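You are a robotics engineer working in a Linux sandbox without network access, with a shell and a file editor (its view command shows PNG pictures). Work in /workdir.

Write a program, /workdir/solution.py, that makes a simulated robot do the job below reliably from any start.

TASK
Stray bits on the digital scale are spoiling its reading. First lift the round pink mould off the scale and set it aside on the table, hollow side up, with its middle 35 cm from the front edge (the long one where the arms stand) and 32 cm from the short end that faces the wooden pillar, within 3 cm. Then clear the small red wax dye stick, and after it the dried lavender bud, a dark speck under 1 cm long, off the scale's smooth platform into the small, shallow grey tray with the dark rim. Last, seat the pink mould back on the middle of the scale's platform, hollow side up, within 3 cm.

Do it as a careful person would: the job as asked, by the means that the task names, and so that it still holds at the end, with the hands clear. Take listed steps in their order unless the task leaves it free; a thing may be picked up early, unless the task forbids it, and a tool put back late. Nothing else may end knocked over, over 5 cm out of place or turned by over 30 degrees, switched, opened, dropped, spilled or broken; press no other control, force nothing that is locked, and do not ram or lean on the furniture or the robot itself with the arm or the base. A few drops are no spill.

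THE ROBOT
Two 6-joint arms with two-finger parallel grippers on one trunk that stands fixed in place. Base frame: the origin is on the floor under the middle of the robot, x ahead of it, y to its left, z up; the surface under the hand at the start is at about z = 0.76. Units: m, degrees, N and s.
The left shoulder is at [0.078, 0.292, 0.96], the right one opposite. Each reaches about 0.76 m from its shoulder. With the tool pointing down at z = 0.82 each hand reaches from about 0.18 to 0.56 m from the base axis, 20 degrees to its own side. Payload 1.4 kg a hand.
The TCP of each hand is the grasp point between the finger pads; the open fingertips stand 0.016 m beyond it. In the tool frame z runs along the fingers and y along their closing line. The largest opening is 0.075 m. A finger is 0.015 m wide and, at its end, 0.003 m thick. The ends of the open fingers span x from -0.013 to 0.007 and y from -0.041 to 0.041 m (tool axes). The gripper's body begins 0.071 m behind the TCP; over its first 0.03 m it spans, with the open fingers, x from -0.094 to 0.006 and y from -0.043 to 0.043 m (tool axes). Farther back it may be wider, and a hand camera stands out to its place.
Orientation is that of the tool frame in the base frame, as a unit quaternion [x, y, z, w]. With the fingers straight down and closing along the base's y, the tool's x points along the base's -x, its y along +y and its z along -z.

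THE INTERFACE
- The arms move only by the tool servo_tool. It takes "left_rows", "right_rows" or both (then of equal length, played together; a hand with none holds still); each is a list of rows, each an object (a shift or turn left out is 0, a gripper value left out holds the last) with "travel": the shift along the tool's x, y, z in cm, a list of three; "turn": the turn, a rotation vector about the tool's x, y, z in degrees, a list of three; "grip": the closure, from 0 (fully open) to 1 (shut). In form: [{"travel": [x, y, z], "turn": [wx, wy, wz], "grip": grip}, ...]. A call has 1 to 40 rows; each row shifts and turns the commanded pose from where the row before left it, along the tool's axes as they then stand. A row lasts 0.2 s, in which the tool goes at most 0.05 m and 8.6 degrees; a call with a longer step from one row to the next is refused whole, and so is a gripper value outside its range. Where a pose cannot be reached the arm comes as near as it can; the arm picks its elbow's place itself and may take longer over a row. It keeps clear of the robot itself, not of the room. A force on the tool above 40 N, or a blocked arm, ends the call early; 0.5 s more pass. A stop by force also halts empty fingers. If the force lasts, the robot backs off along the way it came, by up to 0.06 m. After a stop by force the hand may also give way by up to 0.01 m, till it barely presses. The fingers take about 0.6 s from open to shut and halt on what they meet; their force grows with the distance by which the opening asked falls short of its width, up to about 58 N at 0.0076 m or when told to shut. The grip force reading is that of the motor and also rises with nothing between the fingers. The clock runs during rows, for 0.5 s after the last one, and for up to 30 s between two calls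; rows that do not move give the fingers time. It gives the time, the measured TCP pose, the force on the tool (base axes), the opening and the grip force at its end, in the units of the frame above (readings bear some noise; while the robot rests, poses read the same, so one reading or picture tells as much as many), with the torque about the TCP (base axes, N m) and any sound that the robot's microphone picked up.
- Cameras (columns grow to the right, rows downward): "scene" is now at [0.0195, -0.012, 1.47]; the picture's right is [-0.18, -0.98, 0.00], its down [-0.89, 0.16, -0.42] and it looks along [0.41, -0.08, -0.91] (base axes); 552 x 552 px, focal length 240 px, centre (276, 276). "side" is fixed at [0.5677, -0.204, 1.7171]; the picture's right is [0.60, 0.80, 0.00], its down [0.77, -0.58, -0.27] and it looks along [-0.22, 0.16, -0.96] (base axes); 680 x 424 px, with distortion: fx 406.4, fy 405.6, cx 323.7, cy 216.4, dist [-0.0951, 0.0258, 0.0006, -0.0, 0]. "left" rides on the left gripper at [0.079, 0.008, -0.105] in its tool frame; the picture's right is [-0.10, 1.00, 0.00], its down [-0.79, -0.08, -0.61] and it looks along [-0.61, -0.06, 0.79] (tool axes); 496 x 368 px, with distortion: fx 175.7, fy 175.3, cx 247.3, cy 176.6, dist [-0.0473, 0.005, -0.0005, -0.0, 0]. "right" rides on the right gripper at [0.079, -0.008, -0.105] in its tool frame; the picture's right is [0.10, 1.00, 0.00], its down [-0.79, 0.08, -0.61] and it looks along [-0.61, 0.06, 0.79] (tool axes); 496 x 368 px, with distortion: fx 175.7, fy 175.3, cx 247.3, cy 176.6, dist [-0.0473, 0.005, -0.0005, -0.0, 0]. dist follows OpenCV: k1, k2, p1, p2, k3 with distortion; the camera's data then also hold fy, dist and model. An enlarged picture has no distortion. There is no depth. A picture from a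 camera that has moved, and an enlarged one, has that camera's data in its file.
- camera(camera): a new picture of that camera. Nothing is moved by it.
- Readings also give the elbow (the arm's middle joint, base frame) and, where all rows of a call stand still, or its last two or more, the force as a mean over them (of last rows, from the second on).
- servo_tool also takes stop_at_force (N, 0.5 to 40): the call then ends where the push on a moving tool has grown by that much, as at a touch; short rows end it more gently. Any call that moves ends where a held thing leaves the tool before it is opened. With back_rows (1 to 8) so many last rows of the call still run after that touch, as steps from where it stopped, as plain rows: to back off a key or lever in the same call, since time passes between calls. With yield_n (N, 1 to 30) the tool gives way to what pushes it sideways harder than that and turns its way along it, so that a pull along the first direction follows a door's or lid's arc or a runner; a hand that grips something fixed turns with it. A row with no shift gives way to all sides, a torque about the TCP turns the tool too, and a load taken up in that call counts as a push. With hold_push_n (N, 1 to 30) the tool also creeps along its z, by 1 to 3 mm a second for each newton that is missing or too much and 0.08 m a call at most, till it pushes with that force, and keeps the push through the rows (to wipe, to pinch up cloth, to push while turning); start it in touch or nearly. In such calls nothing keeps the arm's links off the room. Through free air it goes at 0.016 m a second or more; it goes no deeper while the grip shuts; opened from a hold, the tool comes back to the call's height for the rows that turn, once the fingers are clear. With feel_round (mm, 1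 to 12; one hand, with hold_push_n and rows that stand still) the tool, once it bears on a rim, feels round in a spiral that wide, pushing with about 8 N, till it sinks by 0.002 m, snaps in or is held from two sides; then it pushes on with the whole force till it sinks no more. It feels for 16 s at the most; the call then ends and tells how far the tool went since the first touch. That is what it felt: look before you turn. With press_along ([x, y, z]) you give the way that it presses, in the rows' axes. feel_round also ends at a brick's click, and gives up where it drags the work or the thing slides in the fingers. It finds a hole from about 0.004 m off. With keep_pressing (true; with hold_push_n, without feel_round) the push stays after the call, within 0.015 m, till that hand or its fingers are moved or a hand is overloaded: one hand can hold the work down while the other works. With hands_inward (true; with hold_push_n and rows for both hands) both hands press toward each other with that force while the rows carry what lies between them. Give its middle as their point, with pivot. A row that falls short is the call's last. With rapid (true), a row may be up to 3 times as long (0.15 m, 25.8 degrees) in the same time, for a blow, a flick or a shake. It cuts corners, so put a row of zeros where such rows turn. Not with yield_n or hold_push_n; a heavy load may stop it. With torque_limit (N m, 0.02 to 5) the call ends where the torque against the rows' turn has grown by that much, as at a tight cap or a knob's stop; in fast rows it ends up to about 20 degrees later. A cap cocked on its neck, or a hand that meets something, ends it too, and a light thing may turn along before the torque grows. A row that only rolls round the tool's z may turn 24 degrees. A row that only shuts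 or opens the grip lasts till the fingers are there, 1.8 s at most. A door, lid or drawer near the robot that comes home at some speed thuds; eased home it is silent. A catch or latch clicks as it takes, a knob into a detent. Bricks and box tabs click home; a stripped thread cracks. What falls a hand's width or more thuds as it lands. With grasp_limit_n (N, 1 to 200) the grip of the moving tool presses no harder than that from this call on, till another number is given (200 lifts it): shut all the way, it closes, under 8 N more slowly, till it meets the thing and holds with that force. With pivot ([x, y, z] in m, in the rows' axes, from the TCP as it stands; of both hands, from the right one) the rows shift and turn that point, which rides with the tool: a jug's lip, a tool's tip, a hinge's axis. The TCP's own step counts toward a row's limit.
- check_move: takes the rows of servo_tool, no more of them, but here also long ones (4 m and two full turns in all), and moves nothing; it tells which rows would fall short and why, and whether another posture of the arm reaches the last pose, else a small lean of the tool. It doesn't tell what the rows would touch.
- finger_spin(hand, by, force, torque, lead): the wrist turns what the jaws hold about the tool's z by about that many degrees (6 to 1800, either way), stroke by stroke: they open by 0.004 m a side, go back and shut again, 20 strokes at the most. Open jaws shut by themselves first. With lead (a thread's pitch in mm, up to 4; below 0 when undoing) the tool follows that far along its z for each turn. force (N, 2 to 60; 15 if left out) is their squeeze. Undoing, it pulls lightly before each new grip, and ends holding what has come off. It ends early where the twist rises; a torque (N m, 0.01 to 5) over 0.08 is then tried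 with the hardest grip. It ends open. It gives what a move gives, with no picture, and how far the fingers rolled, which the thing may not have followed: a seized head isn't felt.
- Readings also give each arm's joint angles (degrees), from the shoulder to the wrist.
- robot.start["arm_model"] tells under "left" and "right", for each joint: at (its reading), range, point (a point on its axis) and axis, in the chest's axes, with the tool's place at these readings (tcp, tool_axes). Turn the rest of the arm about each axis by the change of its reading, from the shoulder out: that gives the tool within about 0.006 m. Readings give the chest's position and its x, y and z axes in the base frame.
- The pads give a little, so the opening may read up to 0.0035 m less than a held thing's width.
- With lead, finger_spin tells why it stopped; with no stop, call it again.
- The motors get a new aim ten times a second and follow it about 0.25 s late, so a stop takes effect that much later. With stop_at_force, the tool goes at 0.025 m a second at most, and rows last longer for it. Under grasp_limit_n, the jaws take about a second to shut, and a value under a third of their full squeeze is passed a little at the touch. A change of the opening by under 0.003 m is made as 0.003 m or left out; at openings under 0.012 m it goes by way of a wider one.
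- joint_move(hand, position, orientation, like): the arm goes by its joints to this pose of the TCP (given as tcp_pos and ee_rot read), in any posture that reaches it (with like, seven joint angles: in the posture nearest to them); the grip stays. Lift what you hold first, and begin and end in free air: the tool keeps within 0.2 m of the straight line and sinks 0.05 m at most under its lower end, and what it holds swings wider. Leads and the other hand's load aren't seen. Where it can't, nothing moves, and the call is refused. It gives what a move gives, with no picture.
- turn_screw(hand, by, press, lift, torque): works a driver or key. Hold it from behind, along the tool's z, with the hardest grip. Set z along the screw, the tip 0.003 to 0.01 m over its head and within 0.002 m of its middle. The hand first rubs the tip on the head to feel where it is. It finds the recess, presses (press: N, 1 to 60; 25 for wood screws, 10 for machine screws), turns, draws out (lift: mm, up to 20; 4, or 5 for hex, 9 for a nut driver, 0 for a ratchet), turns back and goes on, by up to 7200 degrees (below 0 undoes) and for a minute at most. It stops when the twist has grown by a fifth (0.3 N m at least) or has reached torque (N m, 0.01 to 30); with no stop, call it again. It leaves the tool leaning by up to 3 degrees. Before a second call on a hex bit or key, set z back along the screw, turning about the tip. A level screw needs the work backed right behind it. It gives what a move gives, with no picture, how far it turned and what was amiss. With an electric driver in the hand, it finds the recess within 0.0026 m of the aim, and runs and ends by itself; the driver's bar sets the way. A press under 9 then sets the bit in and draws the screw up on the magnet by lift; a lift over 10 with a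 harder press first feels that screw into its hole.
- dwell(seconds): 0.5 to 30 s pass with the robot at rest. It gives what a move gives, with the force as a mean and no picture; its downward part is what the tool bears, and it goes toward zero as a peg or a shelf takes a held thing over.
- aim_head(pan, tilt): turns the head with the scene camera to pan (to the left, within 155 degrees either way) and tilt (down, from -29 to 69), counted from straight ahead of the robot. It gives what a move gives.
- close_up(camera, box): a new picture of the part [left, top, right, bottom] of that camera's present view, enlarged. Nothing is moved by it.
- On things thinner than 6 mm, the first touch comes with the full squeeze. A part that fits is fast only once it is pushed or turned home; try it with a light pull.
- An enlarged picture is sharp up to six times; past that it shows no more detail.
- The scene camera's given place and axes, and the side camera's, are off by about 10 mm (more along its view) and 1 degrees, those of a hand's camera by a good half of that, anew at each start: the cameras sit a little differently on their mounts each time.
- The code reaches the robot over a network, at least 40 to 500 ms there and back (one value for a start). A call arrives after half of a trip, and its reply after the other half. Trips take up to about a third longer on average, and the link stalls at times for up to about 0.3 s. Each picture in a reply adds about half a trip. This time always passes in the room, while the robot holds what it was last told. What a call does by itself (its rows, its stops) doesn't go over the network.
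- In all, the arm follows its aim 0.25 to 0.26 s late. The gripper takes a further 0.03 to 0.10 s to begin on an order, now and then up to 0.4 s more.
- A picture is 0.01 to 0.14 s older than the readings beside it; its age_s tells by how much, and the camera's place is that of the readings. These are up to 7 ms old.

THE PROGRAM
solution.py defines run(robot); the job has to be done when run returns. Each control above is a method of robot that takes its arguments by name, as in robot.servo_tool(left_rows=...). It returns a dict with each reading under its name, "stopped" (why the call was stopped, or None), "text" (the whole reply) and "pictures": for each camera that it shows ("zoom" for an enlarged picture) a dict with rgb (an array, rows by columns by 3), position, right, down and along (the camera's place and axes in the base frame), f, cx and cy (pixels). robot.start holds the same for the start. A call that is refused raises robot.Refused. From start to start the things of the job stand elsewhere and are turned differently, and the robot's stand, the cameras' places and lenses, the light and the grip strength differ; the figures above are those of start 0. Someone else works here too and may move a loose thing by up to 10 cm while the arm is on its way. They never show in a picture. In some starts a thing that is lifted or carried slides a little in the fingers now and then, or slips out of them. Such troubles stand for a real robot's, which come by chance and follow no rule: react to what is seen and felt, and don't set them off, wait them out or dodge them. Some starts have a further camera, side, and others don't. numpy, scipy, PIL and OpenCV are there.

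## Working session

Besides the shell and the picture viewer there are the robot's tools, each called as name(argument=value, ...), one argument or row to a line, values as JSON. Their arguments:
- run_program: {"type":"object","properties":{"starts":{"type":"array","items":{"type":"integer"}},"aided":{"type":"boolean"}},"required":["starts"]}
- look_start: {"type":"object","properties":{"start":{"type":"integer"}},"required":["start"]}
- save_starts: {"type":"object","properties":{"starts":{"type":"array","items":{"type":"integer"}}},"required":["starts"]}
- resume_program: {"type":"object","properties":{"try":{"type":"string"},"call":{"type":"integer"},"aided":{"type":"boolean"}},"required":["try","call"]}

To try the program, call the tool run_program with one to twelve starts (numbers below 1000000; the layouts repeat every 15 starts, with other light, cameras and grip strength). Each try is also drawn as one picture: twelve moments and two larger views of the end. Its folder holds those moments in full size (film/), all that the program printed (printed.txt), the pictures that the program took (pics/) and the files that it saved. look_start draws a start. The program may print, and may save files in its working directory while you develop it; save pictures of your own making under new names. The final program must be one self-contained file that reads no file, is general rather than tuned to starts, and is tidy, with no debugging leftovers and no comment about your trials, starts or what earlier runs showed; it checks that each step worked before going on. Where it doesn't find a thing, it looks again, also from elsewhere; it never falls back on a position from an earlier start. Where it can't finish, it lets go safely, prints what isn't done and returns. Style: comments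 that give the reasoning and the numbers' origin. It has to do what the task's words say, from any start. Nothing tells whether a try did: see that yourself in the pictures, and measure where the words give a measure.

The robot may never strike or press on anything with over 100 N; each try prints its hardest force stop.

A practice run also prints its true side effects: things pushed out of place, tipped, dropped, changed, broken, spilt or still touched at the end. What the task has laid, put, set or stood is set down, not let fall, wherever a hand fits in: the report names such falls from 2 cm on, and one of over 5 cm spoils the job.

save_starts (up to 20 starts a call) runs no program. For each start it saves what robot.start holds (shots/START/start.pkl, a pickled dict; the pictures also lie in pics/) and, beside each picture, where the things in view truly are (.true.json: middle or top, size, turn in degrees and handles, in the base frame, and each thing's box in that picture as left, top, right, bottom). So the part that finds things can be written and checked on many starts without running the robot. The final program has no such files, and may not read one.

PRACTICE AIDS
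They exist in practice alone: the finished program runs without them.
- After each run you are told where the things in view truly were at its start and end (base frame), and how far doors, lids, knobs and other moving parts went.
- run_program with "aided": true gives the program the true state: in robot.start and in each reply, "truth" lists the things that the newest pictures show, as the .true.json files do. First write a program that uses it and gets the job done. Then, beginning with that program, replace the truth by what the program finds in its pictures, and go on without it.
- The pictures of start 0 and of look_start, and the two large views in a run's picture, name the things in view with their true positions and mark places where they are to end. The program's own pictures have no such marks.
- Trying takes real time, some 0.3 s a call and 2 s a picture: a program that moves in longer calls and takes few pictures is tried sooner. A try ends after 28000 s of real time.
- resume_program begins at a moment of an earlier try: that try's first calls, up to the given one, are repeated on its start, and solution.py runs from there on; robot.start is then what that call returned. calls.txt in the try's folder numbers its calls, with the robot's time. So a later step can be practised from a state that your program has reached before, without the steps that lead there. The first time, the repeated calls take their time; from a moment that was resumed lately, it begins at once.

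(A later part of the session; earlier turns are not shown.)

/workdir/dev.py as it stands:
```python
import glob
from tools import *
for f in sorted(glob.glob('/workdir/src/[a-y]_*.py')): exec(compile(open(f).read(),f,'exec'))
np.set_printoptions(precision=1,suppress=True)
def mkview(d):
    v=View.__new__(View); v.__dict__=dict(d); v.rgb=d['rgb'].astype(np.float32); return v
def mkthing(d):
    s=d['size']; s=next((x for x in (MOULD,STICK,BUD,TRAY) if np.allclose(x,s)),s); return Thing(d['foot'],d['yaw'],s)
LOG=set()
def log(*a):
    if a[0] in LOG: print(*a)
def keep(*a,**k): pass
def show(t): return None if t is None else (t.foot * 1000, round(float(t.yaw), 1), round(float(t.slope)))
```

run_program(
  starts=[85,86,87,88,89,90,91,92,93,94,95,96],
)

```text
start 85: the program ran to its end; ended at 358 s after 213 calls; force stops 0; side effects: none; picture: runs/045_start85/film.png
truly, at the start (base frame, m): seven-petal silicone mould middle [0.4, 0.108, 0.812], turned -90.0 degrees; white desk top top [0.39, -0.25, 0.76], turned -90.0 degrees; wax dye stick middle [0.425, 0.013, 0.807], turned -90.0 degrees; small weighing tray top [0.442, -0.253, 0.763], turned -63.0 degrees; scale platform top [0.4, 0.068, 0.801], turned -90.0 degrees; small weighing tray middle [0.442, -0.253, 0.766], turned -63.0 degrees; tare button middle [0.35, -0.046, 0.783], slid to -0.0 (shut 0.0, open 0.002); scale power button middle [0.456, -0.045, 0.784], slid to -0.0 (shut 0.0, open 0.002); wax blossom middle [0.485, 0.611, 0.767], turned -95.0 degrees; wax pumpkin middle [0.482, 0.649, 0.771], turned -102.0 degrees; wax star middle [0.536, 0.606, 0.765], turned -93.0 degrees; wax rose middle [0.55, 0.365, 0.775], turned -90.0 degrees; wax daisy middle [0.486,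 0.691, 0.765], turned -84.0 degrees; blue hand fan rotor middle [0.659, -0.215, 0.803], turned to 0.0 degrees (shut 0.0, open 360.0); wax medallion middle [0.537, 0.66, 0.766], turned -99.0 degrees; blue hand fan middle [0.661, -0.254, 0.792], turned -87.0 degrees
truly, at the end (base frame, m): seven-petal silicone mould middle [0.404, 0.07, 0.812], turned -87.0 degrees; white desk top top [0.39, -0.25, 0.76], turned -90.0 degrees; wax dye stick middle [0.445, -0.256, 0.77], turned -63.0 degrees; small weighing tray top [0.435, -0.258, 0.763], turned -65.0 degrees; dried lavender bud middle [0.411, -0.289, 0.765], turned -65.0 degrees; scale platform top [0.4, 0.068, 0.801], turned -90.0 degrees; wax blossom middle [0.485, 0.611, 0.767], turned -95.0 degrees; wax rose middle [0.55, 0.365, 0.775], turned -90.0 degrees; wax pumpkin middle [0.482, 0.649, 0.771], turned -102.0 degrees; small weighing tray middle [0.435, -0.258, 0.766], turned -65.0 degrees; wax daisy middle [0.486, 0.691, 0.765], turned -84.0 degrees; wax medallion middle [0.537, 0.66, 0.766], turned -99.0 degrees; small wax daisy middle [0.529, 0.699, 0.765], turned -96.0 degrees; wax leaf middle [0.486, 0.738, 0.765], turned -103.0 degrees; drawer key middle [0.671, 0.415, 0.762], turned -70.0 degrees; wax bear middle [0.538, 0.741, 0.772], turned -79.0 degrees
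truly, parts that move: tare button slides from 0 (shut) to 2 (open) mm: -0 at the start, -0 to -0 on the way, -0 at the end; scale power button slides from 0 (shut) to 2 (open) mm: -0 at the start, -0 to -0 on the way, -0 at the end; blue hand fan rotor turns from 0 (shut) to 360 (open) degrees: 0 at the start, 0 to 0 on the way, 0 at the end; black hand fan button slides from 0 (shut) to 2 (open) mm: -0 at the start, -0 to -0 on the way, -0 at the end; black hand fan rotor turns from 0 (shut) to 360 (open) degrees: 0 at the start, 0 to 0 on the way, 0 at the end; lockable drawer slides from 0 (shut) to 330 (open) mm: 0 at the start, 0 to 0 on the way, 0 at the end
Looking again, as a move ended early: stopped in row 7 (right hand): the held thing left the tool; the commanded pose is now the measured one.
All is done.

start 86: the program ran to its end; ended at 348 s after 176 calls; force stops 0; side effects: none; picture: runs/045_start86/film.png
truly, at the start (base frame, m): seven-petal silicone mould middle [0.4, 0.108, 0.812], turned -90.0 degrees; white desk top top [0.39, -0.25, 0.76], turned -90.0 degrees; wax dye stick middle [0.425, 0.013, 0.807], turned -90.0 degrees; small weighing tray top [0.26, -0.143, 0.763], turned 51.0 degrees; scale platform top [0.4, 0.068, 0.801], turned -90.0 degrees; small weighing tray middle [0.26, -0.143, 0.766], turned 51.0 degrees; tare button middle [0.35, -0.046, 0.783], slid to -0.0 (shut 0.0, open 0.002); wax blossom middle [0.485, 0.611, 0.767], turned -95.0 degrees; wax pumpkin middle [0.482, 0.649, 0.771], turned -102.0 degrees; scale power button middle [0.456, -0.045, 0.784], slid to -0.0 (shut 0.0, open 0.002); wax star middle [0.536, 0.606, 0.765], turned -93.0 degrees; wax daisy middle [0.486, 0.691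, 0.765], turned -84.0 degrees; wax rose middle [0.55, 0.365, 0.775], turned -90.0 degrees; wax medallion middle [0.537, 0.66, 0.766], turned -99.0 degrees; digital scale middle [0.4, 0.052, 0.78], turned 0.0 degrees; wax bear middle [0.588, 0.612, 0.77], turned -79.0 degrees
truly, at the end (base frame, m): seven-petal silicone mould middle [0.403, 0.069, 0.812], turned -91.0 degrees; white desk top top [0.39, -0.25, 0.76], turned -90.0 degrees; wax dye stick middle [0.267, -0.145, 0.77], turned 53.0 degrees; small weighing tray top [0.255, -0.144, 0.763], turned 51.0 degrees; dried lavender bud middle [0.264, -0.177, 0.765], turned -128.0 degrees; scale platform top [0.4, 0.068, 0.801], turned -90.0 degrees; wax blossom middle [0.485, 0.611, 0.767], turned -95.0 degrees; wax rose middle [0.55, 0.365, 0.775], turned -90.0 degrees; wax pumpkin middle [0.482, 0.649, 0.771], turned -102.0 degrees; wax star middle [0.536, 0.606, 0.765], turned -93.0 degrees; small weighing tray middle [0.255, -0.144, 0.766], turned 51.0 degrees; wax daisy middle [0.486, 0.691, 0.765], turned -84.0 degrees; wax medallion middle [0.537, 0.66, 0.766], turned -99.0 degrees; wax bear middle [0.588, 0.612, 0.77], turned -79.0 degrees; small wax daisy middle [0.529, 0.699, 0.765], turned -96.0 degrees; wax leaf middle [0.486, 0.738, 0.765], turned -103.0 degrees
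truly, parts that move: tare button slides from 0 (shut) to 2 (open) mm: -0 at the start, -0 to -0 on the way, -0 at the end; scale power button slides from 0 (shut) to 2 (open) mm: -0 at the start, -0 to -0 on the way, -0 at the end; lockable drawer slides from 0 (shut) to 330 (open) mm: 0 at the start, 0 to 0 on the way, 0 at the end; blue hand fan rotor turns from 0 (shut) to 360 (open) degrees: 0 at the start, 0 to 0 on the way, 0 at the end; black hand fan rotor turns from 0 (shut) to 360 (open) degrees: 0 at the start, 0 to 0 on the way, 0 at the end; black hand fan button slides from 0 (shut) to 2 (open) mm: -0 at the start, -0 to -0 on the way, -0 at the end
All is done.

start 87: the program ran to its end; ended at 300 s after 178 calls; force stops 0; side effects: none; picture: runs/045_start87/film.png
truly, at the start (base frame, m): seven-petal silicone mould middle [0.4, 0.058, 0.812], turned -90.0 degrees; white desk top top [0.39, -0.3, 0.76], turned -90.0 degrees; wax dye stick middle [0.425, -0.037, 0.807], turned -90.0 degrees; small weighing tray top [0.379, -0.19, 0.763], turned -20.0 degrees; scale platform top [0.4, 0.018, 0.801], turned -90.0 degrees; digital scale middle [0.4, 0.003, 0.78], turned 0.0 degrees; tare button middle [0.35, -0.096, 0.783], slid to -0.0 (shut 0.0, open 0.002); small weighing tray middle [0.379, -0.19, 0.766], turned -20.0 degrees; scale power button middle [0.456, -0.095, 0.784], slid to -0.0 (shut 0.0, open 0.002); lockable drawer middle [0.344, -0.116, 0.64], slid to 0.0 (shut 0.0, open 0.33); steel tray middle [0.625, 0.135, 0.769], turned -90.0 degrees; wax rose middle [0.55, 0.315, 0.775], turned -90.0 degrees; large fresh five-petal wax flower middle [0.65, 0.185, 0.778], turned -90.0 degrees; five-petal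 silicone mould middle [0.65, 0.185, 0.777], turned -90.0 degrees; blue hand fan middle [0.661, -0.304, 0.792], turned -87.0 degrees; wax dye stick middle [0.693, -0.047, 0.77], turned -87.0 degrees
truly, at the end (base frame, m): seven-petal silicone mould middle [0.405, 0.019, 0.812], turned -122.0 degrees; white desk top top [0.39, -0.3, 0.76], turned -90.0 degrees; wax dye stick middle [0.382, -0.191, 0.77], turned -20.0 degrees; small weighing tray top [0.377, -0.193, 0.763], turned -22.0 degrees; dried lavender bud middle [0.349, -0.22, 0.765], turned -113.0 degrees; scale platform top [0.4, 0.018, 0.801], turned -90.0 degrees; wax blossom middle [0.485, 0.561, 0.767], turned -95.0 degrees; wax pumpkin middle [0.482, 0.599, 0.771], turned -102.0 degrees; wax star middle [0.536, 0.556, 0.765], turned -93.0 degrees; wax daisy middle [0.486, 0.641, 0.765], turned -84.0 degrees; wax rose middle [0.55, 0.315, 0.775], turned -90.0 degrees; small weighing tray middle [0.377, -0.193, 0.766], turned -22.0 degrees; wax medallion middle [0.536, 0.61, 0.766], turned -99.0 degrees; wax leaf middle [0.486, 0.688, 0.765], turned -103.0 degrees; small wax daisy middle [0.529, 0.649, 0.765], turned -96.0 degrees; wax bear middle [0.588, 0.562, 0.77], turned -79.0 degrees
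truly, parts that move: tare button slides from 0 (shut) to 2 (open) mm: -0 at the start, -0 to -0 on the way, -0 at the end; scale power button slides from 0 (shut) to 2 (open) mm: -0 at the start, -0 to -0 on the way, -0 at the end; lockable drawer slides from 0 (shut) to 330 (open) mm: 0 at the start, 0 to 0 on the way, 0 at the end; blue hand fan button slides from 0 (shut) to 2 (open) mm: -0 at the start, -0 to -0 on the way, -0 at the end
All is done.

start 88: the program ran to its end; ended at 364 s after 210 calls; force stops 0; side effects: none; picture: runs/045_start88/film.png
truly, at the start (base frame, m): seven-petal silicone mould middle [0.4, 0.108, 0.812], turned -90.0 degrees; white desk top top [0.39, -0.25, 0.76], turned -90.0 degrees; wax dye stick middle [0.425, 0.013, 0.807], turned -90.0 degrees; small weighing tray top [0.43, -0.27, 0.763], turned -118.0 degrees; scale platform top [0.4, 0.068, 0.801], turned -90.0 degrees; digital scale middle [0.4, 0.052, 0.78], turned 0.0 degrees; tare button middle [0.35, -0.046, 0.783], slid to -0.0 (shut 0.0, open 0.002); scale power button middle [0.456, -0.045, 0.784], slid to -0.0 (shut 0.0, open 0.002); small weighing tray middle [0.43, -0.27, 0.766], turned -118.0 degrees; lockable drawer middle [0.344, -0.067, 0.64], slid to 0.0 (shut 0.0, open 0.33); steel tray middle [0.625, 0.185, 0.769], turned -90.0 degrees; large fresh five-petal wax flower middle [0.65, 0.235, 0.778], turned -90.0 degrees; five-petal silicone mould middle [0.65, 0.235, 0.777], turned -90.0 degrees; wax rose middle [0.55, 0.365, 0.775], turned -90.0 degrees; wax dye stick middle [0.693, 0.003, 0.77], turned -87.0 degrees; blue hand fan rotor middle [0.659, -0.215, 0.803], turned to 0.0 degrees (shut 0.0, open 360.0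)
truly, at the end (base frame, m): seven-petal silicone mould middle [0.403, 0.068, 0.812], turned -87.0 degrees; white desk top top [0.39, -0.25, 0.76], turned -90.0 degrees; wax dye stick middle [0.425, -0.271, 0.77], turned -117.0 degrees; small weighing tray top [0.421, -0.272, 0.763], turned -118.0 degrees; dried lavender bud middle [0.385, -0.27, 0.765], turned -119.0 degrees; scale platform top [0.4, 0.068, 0.801], turned -90.0 degrees; wax blossom middle [0.485, 0.611, 0.767], turned -95.0 degrees; wax rose middle [0.55, 0.365, 0.775], turned -90.0 degrees; small weighing tray middle [0.421, -0.272, 0.766], turned -118.0 degrees; wax pumpkin middle [0.482, 0.649, 0.771], turned -102.0 degrees; wax star middle [0.536, 0.606, 0.765], turned -93.0 degrees; wax daisy middle [0.486, 0.691, 0.765], turned -84.0 degrees; wax medallion middle [0.537, 0.66, 0.766], turned -99.0 degrees; wax bear middle [0.588, 0.612, 0.77], turned -79.0 degrees; small wax daisy middle [0.529, 0.699, 0.765], turned -96.0 degrees; wax leaf middle [0.486, 0.738, 0.765], turned -103.0 degrees
truly, parts that move: tare button slides from 0 (shut) to 2 (open) mm: -0 at the start, -0 to -0 on the way, -0 at the end; scale power button slides from 0 (shut) to 2 (open) mm: -0 at the start, -0 to -0 on the way, -0 at the end; lockable drawer slides from 0 (shut) to 330 (open) mm: 0 at the start, 0 to 0 on the way, 0 at the end; blue hand fan rotor turns from 0 (shut) to 360 (open) degrees: 0 at the start, 0 to 0 on the way, 0 at the end; black hand fan rotor turns from 0 (shut) to 360 (open) degrees: 0 at the start, 0 to 0 on the way, 0 at the end; black hand fan button slides from 0 (shut) to 2 (open) mm: -0 at the start, -0 to -0 on the way, -0 at the end
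All is done.

start 89: the program ran to its end; ended at 250 s after 173 calls; force stops 0; side effects: none; picture: runs/045_start89/film.png
truly, at the start (base frame, m): seven-petal silicone mould middle [0.4, 0.108, 0.812], turned -90.0 degrees; white desk top top [0.39, -0.25, 0.76], turned -90.0 degrees; wax dye stick middle [0.425, 0.013, 0.807], turned -90.0 degrees; small weighing tray top [0.38, -0.216, 0.763], turned -122.0 degrees; scale platform top [0.4, 0.068, 0.801], turned -90.0 degrees; small weighing tray middle [0.38, -0.216, 0.766], turned -122.0 degrees; tare button middle [0.35, -0.046, 0.783], slid to -0.0 (shut 0.0, open 0.002); scale power button middle [0.456, -0.045, 0.784], slid to -0.0 (shut 0.0, open 0.002); wax blossom middle [0.485, 0.611, 0.767], turned -95.0 degrees; wax pumpkin middle [0.482, 0.649, 0.771], turned -102.0 degrees; wax star middle [0.536, 0.606, 0.765], turned -93.0 degrees; wax rose middle [0.55, 0.365, 0.775], turned -90.0 degrees; wax daisy middle [0.486, 0.691, 0.765], turned -84.0 degrees; wax medallion middle [0.537, 0.66, 0.766], turned -99.0 degrees; digital scale middle [0.4, 0.052, 0.78], turned 0.0 degrees; wax bear middle [0.588, 0.612, 0.77], turned -79.0 degrees
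truly, at the end (base frame, m): seven-petal silicone mould middle [0.405, 0.07, 0.812], turned -92.0 degrees; white desk top top [0.39, -0.25, 0.76], turned -90.0 degrees; wax dye stick middle [0.379, -0.22, 0.77], turned -118.0 degrees; small weighing tray top [0.379, -0.216, 0.763], turned -122.0 degrees; dried lavender bud middle [0.358, -0.185, 0.765], turned -120.0 degrees; scale platform top [0.4, 0.068, 0.801], turned -90.0 degrees; wax rose middle [0.55, 0.365, 0.775], turned -90.0 degrees; small weighing tray middle [0.379, -0.216, 0.766], turned -122.0 degrees; wax pumpkin middle [0.482, 0.649, 0.771], turned -102.0 degrees; wax star middle [0.536, 0.606, 0.765], turned -93.0 degrees; wax daisy middle [0.486, 0.691, 0.765], turned -84.0 degrees; wax medallion middle [0.537, 0.66, 0.766], turned -99.0 degrees; wax bear middle [0.588, 0.612, 0.77], turned -79.0 degrees; small wax daisy middle [0.529, 0.699, 0.765], turned -96.0 degrees; wax leaf middle [0.486, 0.738, 0.765], turned -103.0 degrees; wax peony middle [0.586, 0.653, 0.77], turned -110.0 degrees
truly, parts that move: tare button slides from 0 (shut) to 2 (open) mm: -0 at the start, -0 to -0 on the way, -0 at the end; scale power button slides from 0 (shut) to 2 (open) mm: -0 at the start, -0 to -0 on the way, -0 at the end; lockable drawer slides from 0 (shut) to 330 (open) mm: 0 at the start, 0 to 0 on the way, 0 at the end; blue hand fan rotor turns from 0 (shut) to 360 (open) degrees: 0 at the start, 0 to 0 on the way, 0 at the end; black hand fan rotor turns from 0 (shut) to 360 (open) degrees: 0 at the start, 0 to 0 on the way, 0 at the end
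All is done.

start 90: the program ran to its end; ended at 281 s after 180 calls; force stops 0; side effects: none; picture: runs/045_start90/film.png
truly, at the start (base frame, m): seven-petal silicone mould middle [0.4, 0.158, 0.812], turned -90.0 degrees; white desk top top [0.39, -0.2, 0.76], turned -90.0 degrees; wax dye stick middle [0.425, 0.063, 0.807], turned -90.0 degrees; small weighing tray top [0.415, -0.13, 0.763], turned -131.0 degrees; scale platform top [0.4, 0.118, 0.801], turned -90.0 degrees; small weighing tray middle [0.415, -0.13, 0.766], turned -131.0 degrees; tare button middle [0.35, 0.004, 0.783], slid to -0.0 (shut 0.0, open 0.002); digital scale middle [0.4, 0.102, 0.78], turned 0.0 degrees; scale power button middle [0.456, 0.005, 0.784], slid to -0.0 (shut 0.0, open 0.002); lockable drawer middle [0.344, -0.017, 0.64], slid to 0.0 (shut 0.0, open 0.33); blue hand fan rotor middle [0.659, -0.165, 0.803], turned to 0.0 degrees (shut 0.0, open 360.0); blue hand fan button middle [0.661, -0.213, 0.808], slid to -0.0 (shut 0.0, open 0.002); blue hand fan middle [0.661, -0.204, 0.792], turned -87.0 degrees; stick box middle [0.659, -0.277, 0.775], turned -90.0 degrees; small five-petal silicone mould middle [0.659, -0.308, 0.798], turned -90.0 degrees; black hand fan button middle [0.702, -0.203, 0.829], slid to -0.0 (shut 0.0, open 0.002)
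truly, at the end (base frame, m): seven-petal silicone mould middle [0.404, 0.12, 0.812], turned -92.0 degrees; white desk top top [0.39, -0.2, 0.76], turned -90.0 degrees; wax dye stick middle [0.413, -0.139, 0.77], turned -130.0 degrees; small weighing tray top [0.406, -0.139, 0.763], turned -134.0 degrees; dried lavender bud middle [0.409, -0.166, 0.765], turned 138.0 degrees; scale platform top [0.4, 0.118, 0.801], turned -90.0 degrees; wax rose middle [0.55, 0.415, 0.775], turned -90.0 degrees; wax blossom middle [0.485, 0.661, 0.767], turned -95.0 degrees; wax pumpkin middle [0.482, 0.699, 0.771], turned -102.0 degrees; wax star middle [0.536, 0.656, 0.765], turned -93.0 degrees; digital scale middle [0.4, 0.103, 0.78], turned 0.0 degrees; small weighing tray middle [0.406, -0.139, 0.766], turned -134.0 degrees; wax daisy middle [0.486, 0.741, 0.765], turned -84.0 degrees; wax medallion middle [0.537, 0.71, 0.766], turned -99.0 degrees; wax bear middle [0.588, 0.662, 0.77], turned -79.0 degrees; drawer key middle [0.672, 0.465, 0.762], turned -70.0 degrees
truly, parts that move: tare button slides from 0 (shut) to 2 (open) mm: -0 at the start, -0 to -0 on the way, -0 at the end; scale power button slides from 0 (shut) to 2 (open) mm: -0 at the start, -0 to -0 on the way, -0 at the end; lockable drawer slides from 0 (shut) to 330 (open) mm: 0 at the start, 0 to 0 on the way, 0 at the end; blue hand fan rotor turns from 0 (shut) to 360 (open) degrees: 0 at the start, 0 to 0 on the way, 0 at the end; blue hand fan button slides from 0 (shut) to 2 (open) mm: -0 at the start, -0 to -0 on the way, -0 at the end; black hand fan button slides from 0 (shut) to 2 (open) mm: -0 at the start, -0 to -0 on the way, -0 at the end; black hand fan rotor turns from 0 (shut) to 360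 (open) degrees: 0 at the start, 0 to 0 on the way, 0 at the end
All is done.

start 91: the program ran to its end; ended at 288 s after 171 calls; force stops 0; side effects: none; picture: runs/045_start91/film.png
truly, at the start (base frame, m): seven-petal silicone mould middle [0.35, 0.108, 0.812], turned -90.0 degrees; white desk top top [0.34, -0.25, 0.76], turned -90.0 degrees; wax dye stick middle [0.375, 0.013, 0.807], turned -90.0 degrees; small weighing tray top [0.258, -0.11, 0.763], turned -86.0 degrees; scale platform top [0.35, 0.068, 0.801], turned -90.0 degrees; scale power button middle [0.406, -0.045, 0.784], slid to -0.0 (shut 0.0, open 0.002); tare button middle [0.3, -0.046, 0.783], slid to -0.0 (shut 0.0, open 0.002); small weighing tray middle [0.258, -0.11, 0.766], turned -86.0 degrees; digital scale middle [0.35, 0.052, 0.78], turned 0.0 degrees; blue hand fan rotor middle [0.609, -0.215, 0.803], turned to 0.0 degrees (shut 0.0, open 360.0); blue hand fan middle [0.611, -0.254, 0.792], turned -87.0 degrees; modelling tool middle [0.619, -0.079, 0.77], turned -84.0 degrees; black hand fan rotor middle [0.662, -0.209, 0.844], turned to 0.0 degrees (shut 0.0, open 360.0); black hand fan middle [0.651, -0.258, 0.831], turned -103.0 degrees; wax dye stick middle [0.643, -0.109, 0.77], turned -82.0 degrees; slotted basket middle [0.631, -0.288, 0.795], turned -90.0 degrees
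truly, at the end (base frame, m): seven-petal silicone mould middle [0.353, 0.067, 0.812], turned -86.0 degrees; white desk top top [0.34, -0.25, 0.76], turned -90.0 degrees; wax dye stick middle [0.261, -0.106, 0.77], turned -83.0 degrees; small weighing tray top [0.258, -0.111, 0.763], turned -86.0 degrees; dried lavender bud middle [0.284, -0.126, 0.765], turned -177.0 degrees; scale platform top [0.35, 0.068, 0.801], turned -90.0 degrees; wax rose middle [0.5, 0.365, 0.775], turned -90.0 degrees; wax blossom middle [0.435, 0.611, 0.767], turned -95.0 degrees; wax pumpkin middle [0.432, 0.649, 0.771], turned -102.0 degrees; wax star middle [0.486, 0.606, 0.765], turned -93.0 degrees; wax daisy middle [0.436, 0.691, 0.765], turned -84.0 degrees; wax medallion middle [0.487, 0.66, 0.766], turned -99.0 degrees; wax bear middle [0.538, 0.612, 0.77], turned -79.0 degrees; drawer key middle [0.621, 0.415, 0.762], turned -70.0 degrees; wax peony middle [0.536, 0.653, 0.77], turned -110.0 degrees; small wax daisy middle [0.479, 0.699, 0.765], turned -96.0 degrees
truly, parts that move: scale power button slides from 0 (shut) to 2 (open) mm: -0 at the start, -0 to -0 on the way, -0 at the end; tare button slides from 0 (shut) to 2 (open) mm: -0 at the start, -0 to -0 on the way, -0 at the end; blue hand fan rotor turns from 0 (shut) to 360 (open) degrees: 0 at the start, 0 to 0 on the way, 0 at the end; black hand fan rotor turns from 0 (shut) to 360 (open) degrees: 0 at the start, 0 to 0 on the way, 0 at the end
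All is done.

start 92: the program ran to its end; ended at 269 s after 179 calls; force stops 0; side effects: none; picture: runs/045_start92/film.png
truly, at the start (base frame, m): seven-petal silicone mould middle [0.4, 0.158, 0.812], turned -90.0 degrees; white desk top top [0.39, -0.2, 0.76], turned -90.0 degrees; wax dye stick middle [0.425, 0.063, 0.807], turned -90.0 degrees; small weighing tray top [0.483, -0.177, 0.763], turned -145.0 degrees; scale platform top [0.4, 0.118, 0.801], turned -90.0 degrees; small weighing tray middle [0.483, -0.177, 0.766], turned -145.0 degrees; tare button middle [0.35, 0.004, 0.783], slid to -0.0 (shut 0.0, open 0.002); scale power button middle [0.456, 0.005, 0.784], slid to -0.0 (shut 0.0, open 0.002); wax blossom middle [0.485, 0.661, 0.767], turned -95.0 degrees; wax pumpkin middle [0.482, 0.699, 0.771], turned -102.0 degrees; wax rose middle [0.55, 0.415, 0.775], turned -90.0 degrees; wax star middle [0.536, 0.656, 0.765], turned -93.0 degrees; blue hand fan button middle [0.661, -0.213, 0.808], slid to -0.0 (shut 0.0, open 0.002); blue hand fan rotor middle [0.659, -0.165, 0.803], turned to 0.0 degrees (shut 0.0, open 360.0); blue hand fan middle [0.661, -0.204, 0.792], turned -87.0 degrees; wax daisy middle [0.486, 0.741, 0.765], turned -84.0 degrees
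truly, at the end (base frame, m): seven-petal silicone mould middle [0.405, 0.12, 0.812], turned -85.0 degrees; white desk top top [0.39, -0.2, 0.76], turned -90.0 degrees; wax dye stick middle [0.487, -0.187, 0.77], turned -146.0 degrees; small weighing tray top [0.484, -0.177, 0.763], turned -145.0 degrees; dried lavender bud middle [0.471, -0.145, 0.765], turned -144.0 degrees; scale platform top [0.405, 0.123, 0.801], turned -89.0 degrees; wax rose middle [0.55, 0.415, 0.775], turned -90.0 degrees; wax blossom middle [0.485, 0.661, 0.767], turned -95.0 degrees; wax pumpkin middle [0.482, 0.699, 0.771], turned -102.0 degrees; wax star middle [0.536, 0.656, 0.765], turned -93.0 degrees; wax daisy middle [0.486, 0.741, 0.765], turned -84.0 degrees; digital scale middle [0.405, 0.108, 0.78], turned 1.0 degrees; wax medallion middle [0.537, 0.71, 0.766], turned -99.0 degrees; drawer key middle [0.672, 0.465, 0.762], turned -70.0 degrees; small wax daisy middle [0.529, 0.749, 0.765], turned -96.0 degrees; large fresh five-petal wax flower middle [0.65, 0.285, 0.778], turned -90.0 degrees
truly, parts that move: tare button slides from 0 (shut) to 2 (open) mm: -0 at the start, -0 to -0 on the way, -0 at the end; scale power button slides from 0 (shut) to 2 (open) mm: -0 at the start, -0 to -0 on the way, -0 at the end; blue hand fan button slides from 0 (shut) to 2 (open) mm: -0 at the start, -0 to -0 on the way, -0 at the end; blue hand fan rotor turns from 0 (shut) to 360 (open) degrees: 0 at the start, 0 to 0 on the way, 0 at the end; black hand fan button slides from 0 (shut) to 2 (open) mm: -0 at the start, -0 to -0 on the way, -0 at the end; black hand fan rotor turns from 0 (shut) to 360 (open) degrees: 0 at the start, 0 to 0 on the way, 0 at the end
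All is done.

start 93: the program ran to its end; ended at 297 s after 185 calls; force stops 0; side effects: none; picture: runs/045_start93/film.png
truly, at the start (base frame, m): seven-petal silicone mould middle [0.35, 0.158, 0.812], turned -90.0 degrees; white desk top top [0.34, -0.2, 0.76], turned -90.0 degrees; wax dye stick middle [0.375, 0.063, 0.807], turned -90.0 degrees; small weighing tray top [0.456, -0.185, 0.763], turned -153.0 degrees; scale platform top [0.35, 0.118, 0.801], turned -90.0 degrees; digital scale middle [0.35, 0.102, 0.78], turned 0.0 degrees; small weighing tray middle [0.456, -0.185, 0.766], turned -153.0 degrees; scale power button middle [0.406, 0.005, 0.784], slid to -0.0 (shut 0.0, open 0.002); tare button middle [0.3, 0.004, 0.783], slid to -0.0 (shut 0.0, open 0.002); blue hand fan rotor middle [0.609, -0.165, 0.803], turned to 0.0 degrees (shut 0.0, open 360.0); blue hand fan middle [0.611, -0.204, 0.792], turned -87.0 degrees; black hand fan rotor middle [0.662, -0.159, 0.844], turned to 0.0 degrees (shut 0.0, open 360.0); black hand fan middle [0.651, -0.208, 0.831], turned -103.0 degrees; modelling tool middle [0.619, -0.029, 0.77], turned -84.0 degrees; slotted basket middle [0.631, -0.238, 0.795], turned -90.0 degrees; stick box middle [0.609, -0.277, 0.775], turned -90.0 degrees
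truly, at the end (base frame, m): seven-petal silicone mould middle [0.354, 0.118, 0.812], turned -92.0 degrees; white desk top top [0.34, -0.2, 0.76], turned -90.0 degrees; wax dye stick middle [0.461, -0.19, 0.77], turned -155.0 degrees; small weighing tray top [0.456, -0.188, 0.763], turned -156.0 degrees; dried lavender bud middle [0.451, -0.223, 0.765], turned 116.0 degrees; scale platform top [0.35, 0.118, 0.801], turned -90.0 degrees; wax rose middle [0.5, 0.415, 0.775], turned -90.0 degrees; wax blossom middle [0.435, 0.661, 0.767], turned -95.0 degrees; wax pumpkin middle [0.432, 0.699, 0.771], turned -102.0 degrees; wax star middle [0.486, 0.656, 0.765], turned -93.0 degrees; drawer key middle [0.622, 0.465, 0.762], turned -70.0 degrees; wax bear middle [0.538, 0.662, 0.77], turned -79.0 degrees; wax medallion middle [0.487, 0.71, 0.766], turned -99.0 degrees; wax daisy middle [0.436, 0.741, 0.765], turned -84.0 degrees; large fresh five-petal wax flower middle [0.6, 0.285, 0.778], turned -90.0 degrees; five-petal silicone mould middle [0.6, 0.285, 0.777], turned -90.0 degrees
truly, parts that move: scale power button slides from 0 (shut) to 2 (open) mm: -0 at the start, -0 to -0 on the way, -0 at the end; tare button slides from 0 (shut) to 2 (open) mm: -0 at the start, -0 to -0 on the way, -0 at the end; blue hand fan rotor turns from 0 (shut) to 360 (open) degrees: 0 at the start, 0 to 0 on the way, 0 at the end; black hand fan rotor turns from 0 (shut) to 360 (open) degrees: 0 at the start, 0 to 0 on the way, 0 at the end; blue hand fan button slides from 0 (shut) to 2 (open) mm: -0 at the start, -0 to -0 on the way, -0 at the end; black hand fan button slides from 0 (shut) to 2 (open) mm: -0 at the start, -0 to -0 on the way, -0 at the end
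All is done.

start 94: the program ran to its end; ended at 320 s after 191 calls; force stops 0; side effects: none; picture: runs/045_start94/film.png
truly, at the start (base frame, m): seven-petal silicone mould middle [0.4, 0.058, 0.812], turned -90.0 degrees; white desk top top [0.39, -0.3, 0.76], turned -90.0 degrees; wax dye stick middle [0.425, -0.037, 0.807], turned -90.0 degrees; small weighing tray top [0.299, -0.262, 0.763], turned 137.0 degrees; scale platform top [0.4, 0.018, 0.801], turned -90.0 degrees; wax blossom middle [0.485, 0.561, 0.767], turned -95.0 degrees; small weighing tray middle [0.299, -0.262, 0.766], turned 137.0 degrees; wax pumpkin middle [0.482, 0.599, 0.771], turned -102.0 degrees; wax star middle [0.536, 0.556, 0.765], turned -93.0 degrees; tare button middle [0.35, -0.096, 0.783], slid to -0.0 (shut 0.0, open 0.002); wax rose middle [0.55, 0.315, 0.775], turned -90.0 degrees; wax daisy middle [0.486, 0.641, 0.765], turned -84.0 degrees; wax medallion middle [0.537, 0.61, 0.766], turned -99.0 degrees; wax bear middle [0.588, 0.562, 0.77], turned -79.0 degrees; small wax daisy middle [0.529, 0.649, 0.765], turned -96.0 degrees; wax peony middle [0.586, 0.603, 0.77], turned -110.0 degrees
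truly, at the end (base frame, m): seven-petal silicone mould middle [0.402, 0.017, 0.812], turned -92.0 degrees; white desk top top [0.39, -0.3, 0.76], turned -90.0 degrees; wax dye stick middle [0.306, -0.262, 0.77], turned -42.0 degrees; small weighing tray top [0.297, -0.263, 0.763], turned 137.0 degrees; dried lavender bud middle [0.305, -0.233, 0.765], turned -43.0 degrees; scale platform top [0.401, 0.018, 0.801], turned -90.0 degrees; small weighing tray middle [0.297, -0.263, 0.766], turned 137.0 degrees; wax blossom middle [0.485, 0.561, 0.767], turned -95.0 degrees; wax pumpkin middle [0.482, 0.599, 0.771], turned -102.0 degrees; wax star middle [0.536, 0.556, 0.765], turned -93.0 degrees; wax daisy middle [0.486, 0.641, 0.765], turned -84.0 degrees; wax rose middle [0.55, 0.315, 0.775], turned -90.0 degrees; wax medallion middle [0.537, 0.61, 0.766], turned -99.0 degrees; wax leaf middle [0.486, 0.688, 0.765], turned -103.0 degrees; small wax daisy middle [0.529, 0.649, 0.765], turned -96.0 degrees; wax bear middle [0.588, 0.562, 0.77], turned -79.0 degrees
truly, parts that move: tare button slides from 0 (shut) to 2 (open) mm: -0 at the start, -0 to -0 on the way, -0 at the end; scale power button slides from 0 (shut) to 2 (open) mm: -0 at the start, -0 to -0 on the way, -0 at the end; lockable drawer slides from 0 (shut) to 330 (open) mm: 0 at the start, 0 to 0 on the way, 0 at the end; black hand fan rotor turns from 0 (shut) to 360 (open) degrees: 0 at the start, 0 to 0 on the way, 0 at the end; blue hand fan button slides from 0 (shut) to 2 (open) mm: -0 at the start, -0 to -0 on the way, -0 at the end
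Looking again, as the bud is not where it was.
All is done.

start 95: the program ran to its end; ended at 288 s after 172 calls; force stops 0; side effects: none; picture: runs/045_start95/film.png
truly, at the start (base frame, m): seven-petal silicone mould middle [0.4, 0.108, 0.812], turned -90.0 degrees; white desk top top [0.39, -0.25, 0.76], turned -90.0 degrees; wax dye stick middle [0.425, 0.013, 0.807], turned -90.0 degrees; small weighing tray top [0.309, -0.225, 0.763], turned 80.0 degrees; scale platform top [0.4, 0.068, 0.801], turned -90.0 degrees; small weighing tray middle [0.309, -0.225, 0.766], turned 80.0 degrees; tare button middle [0.35, -0.046, 0.783], slid to -0.0 (shut 0.0, open 0.002); scale power button middle [0.456, -0.045, 0.784], slid to -0.0 (shut 0.0, open 0.002); digital scale middle [0.4, 0.052, 0.78], turned 0.0 degrees; lockable drawer middle [0.344, -0.067, 0.64], slid to 0.0 (shut 0.0, open 0.33); wax rose middle [0.55, 0.365, 0.775], turned -90.0 degrees; wax blossom middle [0.485, 0.611, 0.767], turned -95.0 degrees; wax pumpkin middle [0.482, 0.649, 0.771], turned -102.0 degrees; blue hand fan middle [0.661, -0.254, 0.792], turned -87.0 degrees; wax star middle [0.536, 0.606, 0.765], turned -93.0 degrees; stick box middle [0.659, -0.327, 0.775], turned -90.0 degrees
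truly, at the end (base frame, m): seven-petal silicone mould middle [0.402, 0.07, 0.812], turned -91.0 degrees; white desk top top [0.39, -0.25, 0.76], turned -90.0 degrees; wax dye stick middle [0.31, -0.224, 0.77], turned -100.0 degrees; small weighing tray top [0.307, -0.227, 0.763], turned 80.0 degrees; dried lavender bud middle [0.283, -0.241, 0.765], turned 82.0 degrees; scale platform top [0.401, 0.068, 0.801], turned -90.0 degrees; small weighing tray middle [0.307, -0.227, 0.766], turned 80.0 degrees; wax blossom middle [0.485, 0.611, 0.767], turned -95.0 degrees; wax rose middle [0.55, 0.365, 0.775], turned -90.0 degrees; wax pumpkin middle [0.482, 0.649, 0.771], turned -102.0 degrees; wax daisy middle [0.486, 0.691, 0.765], turned -84.0 degrees; wax medallion middle [0.537, 0.66, 0.766], turned -99.0 degrees; wax bear middle [0.588, 0.612, 0.77], turned -79.0 degrees; small wax daisy middle [0.529, 0.699, 0.765], turned -96.0 degrees; wax leaf middle [0.486, 0.738, 0.765], turned -103.0 degrees; wax peony middle [0.586, 0.653, 0.77], turned -110.0 degrees
truly, parts that move: tare button slides from 0 (shut) to 2 (open) mm: -0 at the start, -0 to -0 on the way, -0 at the end; scale power button slides from 0 (shut) to 2 (open) mm: -0 at the start, -0 to -0 on the way, -0 at the end; lockable drawer slides from 0 (shut) to 330 (open) mm: 0 at the start, 0 to 0 on the way, 0 at the end; black hand fan rotor turns from 0 (shut) to 360 (open) degrees: 0 at the start, 0 to 0 on the way, 0 at the end; black hand fan button slides from 0 (shut) to 2 (open) mm: -0 at the start, -0 to -0 on the way, -0 at the end
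All is done.

start 96: the program ran to its end; ended at 295 s after 177 calls; force stops 0; side effects: none; picture: runs/045_start96/film.png
truly, at the start (base frame, m): seven-petal silicone mould middle [0.35, 0.158, 0.812], turned -90.0 degrees; white desk top top [0.34, -0.2, 0.76], turned -90.0 degrees; wax dye stick middle [0.375, 0.063, 0.807], turned -90.0 degrees; small weighing tray top [0.381, -0.177, 0.763], turned -140.0 degrees; scale platform top [0.35, 0.118, 0.801], turned -90.0 degrees; digital scale middle [0.35, 0.102, 0.78], turned 0.0 degrees; small weighing tray middle [0.381, -0.177, 0.766], turned -140.0 degrees; tare button middle [0.3, 0.004, 0.783], slid to -0.0 (shut 0.0, open 0.002); scale power button middle [0.406, 0.005, 0.784], slid to -0.0 (shut 0.0, open 0.002); steel tray middle [0.575, 0.235, 0.769], turned -90.0 degrees; large fresh five-petal wax flower middle [0.6, 0.285, 0.778], turned -90.0 degrees; five-petal silicone mould middle [0.6, 0.285, 0.777], turned -90.0 degrees; wax rose middle [0.5, 0.415, 0.775], turned -90.0 degrees; blue hand fan middle [0.611, -0.204, 0.792], turned -87.0 degrees; wax dye stick middle [0.643, 0.053, 0.77], turned -87.0 degrees; black hand fan rotor middle [0.662, -0.159, 0.844], turned to 0.0 degrees (shut 0.0, open 360.0)
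truly, at the end (base frame, m): seven-petal silicone mould middle [0.357, 0.121, 0.812], turned -92.0 degrees; white desk top top [0.34, -0.2, 0.76], turned -90.0 degrees; wax dye stick middle [0.389, -0.18, 0.77], turned -154.0 degrees; small weighing tray top [0.377, -0.179, 0.763], turned -140.0 degrees; dried lavender bud middle [0.347, -0.167, 0.765], turned 131.0 degrees; scale platform top [0.351, 0.118, 0.801], turned -90.0 degrees; wax rose middle [0.5, 0.415, 0.775], turned -90.0 degrees; wax blossom middle [0.435, 0.661, 0.767], turned -95.0 degrees; wax star middle [0.486, 0.656, 0.765], turned -93.0 degrees; small weighing tray middle [0.377, -0.179, 0.766], turned -140.0 degrees; drawer key middle [0.622, 0.465, 0.762], turned -70.0 degrees; wax bear middle [0.538, 0.662, 0.77], turned -79.0 degrees; wax medallion middle [0.487, 0.71, 0.766], turned -99.0 degrees; large fresh five-petal wax flower middle [0.6, 0.285, 0.778], turned -90.0 degrees; five-petal silicone mould middle [0.6, 0.285, 0.777], turned -90.0 degrees; digital scale middle [0.352, 0.102, 0.78], turned 0.0 degrees
truly, parts that move: tare button slides from 0 (shut) to 2 (open) mm: -0 at the start, -0 to -0 on the way, -0 at the end; scale power button slides from 0 (shut) to 2 (open) mm: -0 at the start, -0 to -0 on the way, -0 at the end; black hand fan rotor turns from 0 (shut) to 360 (open) degrees: 0 at the start, 0 to 0 on the way, 0 at the end; black hand fan button slides from 0 (shut) to 2 (open) mm: -0 at the start, -0 to -0 on the way, -0 at the end
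All is done.
```

```bash
cd /workdir; cp solution.py /tmp/final_keep.py; python aside.py 045 2>&1 | tail -13; cmp solution.py final_045.py && echo solution unchanged; python - <<'E'
import numpy as np
# start: mould, platform, stick (x,y,turn), tray (x,y,turn), bud, tray at start
T={85:((404,70),(400,68),(445,-256,-63),(435,-258,-65),(411,-289),(442,-253)),
86:((403,69),(400,68),(267,-145,53),(255,-144,51),(264,-177),(260,-143)),
87:((405,19),(400,18),(382,-191,-20),(377,-193,-22),(349,-220),(379,-190)),
88:((403,68),(400,68),(425,-271,-117),(421,-272,-118),(385,-270),(430,-270)),
89:((405,70),(400,68),(379,-220,-118),(379,-216,-122),(358,-185),(380,-216)),
90:((404,120),(400,118),(413,-139,-130),(406,-139,-134),(409,-166),(415,-130)),
91:((353,67),(350,68),(261,-106,-83),(258,-111,-86),(284,-126),(258,-110)),
92:((405,120),(405,123),(487,-187,-146),(484,-177,-145),(471,-145),(483,-177)),
93:((354,118),(350,118),(461,-190,-155),(456,-188,-156),(451,-223),(456,-185)),
94:((402,17),(401,18),(306,-262,-42),(297,-263,137),(305,-233),(299,-262)),
95:((402,70),(401,68),(310,-224,-100),(307,-227,80),(283,-241),(309,-225)),
96:((357,121),(351,118),(389,-180,-154),(377,-179,-140),(347,-167),(381,-177))}
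for s,(m,p,st,t,b,t0) in T.items():
    a=np.radians(t[2]); R=np.array([[np.cos(a),np.sin(a)],[-np.sin(a),np.cos(a)]])
    loc=lambda q:np.round(R@(np.array(q[:2])-t[:2]))
    print(s,'seat %.0f'%np.linalg.norm(np.subtract(m,p)),'stick',loc(st),'bud',loc(b),'(inside: |x|<28,|y|<44) tray moved %.0f'%np.linalg.norm(np.subtract(t[:2],t0)))
E
```

```text
045_start85 on(0,39) ASIDE err(-2,-4) ASIDE err(-2,-4) ASIDE err(-2,-4) ASIDE err(-2,-4) on(4,1)
045_start86 on(0,39) ASIDE err(-4,-5) ASIDE err(-4,-5) ASIDE err(-4,-5) on(3,0)
045_start87 on(0,39) ASIDE err(3,-6) ASIDE err(3,-6) ASIDE err(3,-6) on(5,0)
045_start88 on(0,39) ASIDE err(-3,-4) ASIDE err(-3,-4) ASIDE err(-3,-4) on(3,0) on(3,0)
045_start89 on(0,39) ASIDE err(2,-1) ASIDE err(3,-1) ASIDE err(2,-1) on(5,1)
045_start90 on(0,39) ASIDE err(-3,-10) ASIDE err(-3,-10) ASIDE err(-3,-10) on(4,1)
045_start91 on(0,39) ASIDE err(2,-1) ASIDE err(2,-1) ASIDE err(2,-1) on(3,-1)
045_start92 on(0,39) ASIDE err(0,-5) ASIDE err(0,-5) ASIDE err(0,-5) on(6,2)
045_start93 on(0,40) ASIDE err(0,-4) ASIDE err(0,-4) ASIDE err(0,-4) on(4,0)
045_start94 on(0,39) ASIDE err(0,-2) ASIDE err(0,-2) ASIDE err(0,-2) ASIDE err(-1,-2) on(3,-1)
045_start95 on(1,39) ASIDE err(3,-1) ASIDE err(3,-1) ASIDE err(3,-1) on(2,1)
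045_start96 on(1,39) ASIDE err(7,-1) ASIDE err(7,-1) ASIDE err(7,-1) on(7,2)
solution unchanged
85 seat 4 stick [ 2. 10.] bud [ 18. -35.] (inside: |x|<28,|y|<44) tray moved 9
86 seat 3 stick [  7. -10.] bud [-20. -28.] (inside: |x|<28,|y|<44) tray moved 5
87 seat 5 stick [4. 4.] bud [-16. -36.] (inside: |x|<28,|y|<44) tray moved 4
88 seat 3 stick [-3.  3.] bud [ 15. -33.] (inside: |x|<28,|y|<44) tray moved 9
89 seat 5 stick [3. 2.] bud [-15. -34.] (inside: |x|<28,|y|<44) tray moved 1
90 seat 4 stick [-5.  5.] bud [17. 21.] (inside: |x|<28,|y|<44) tray moved 13
91 seat 3 stick [-5.  3.] bud [17. 25.] (inside: |x|<28,|y|<44) tray moved 1
92 seat 3 stick [ 3. 10.] bud [ -8. -34.] (inside: |x|<28,|y|<44) tray moved 1
93 seat 4 stick [-4.  4.] bud [19. 30.] (inside: |x|<28,|y|<44) tray moved 3
94 seat 1 stick [-6. -7.] bud [ 15. -27.] (inside: |x|<28,|y|<44) tray moved 2
95 seat 2 stick [ 3. -2.] bud [-18.  21.] (inside: |x|<28,|y|<44) tray moved 3
96 seat 7 stick [-9.  8.] bud [ 15. -28.] (inside: |x|<28,|y|<44) tray moved 4
```

View /workdir/runs/045_start92/film.png

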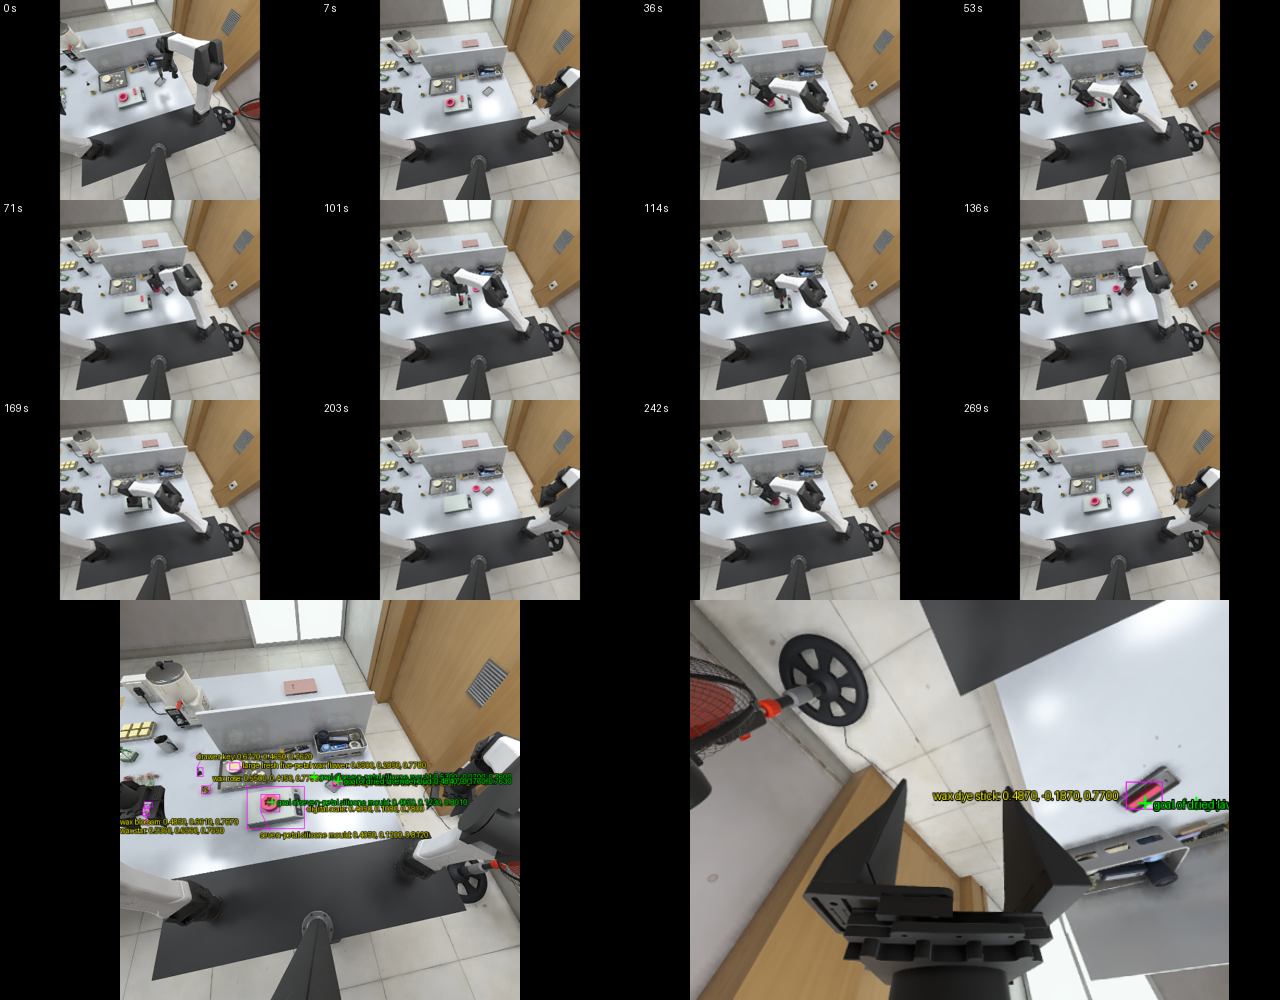

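```bash
cd /workdir && cmp solution.py final_045.py && echo same && python -m py_compile solution.py && echo compiles && wc -l solution.py && grep -n -i -E "truth|DBG|open\(|pickle|imwrite|imread|np\.load|np\.save" solution.py | head
```

```text
same
compiles
1881 solution.py
```

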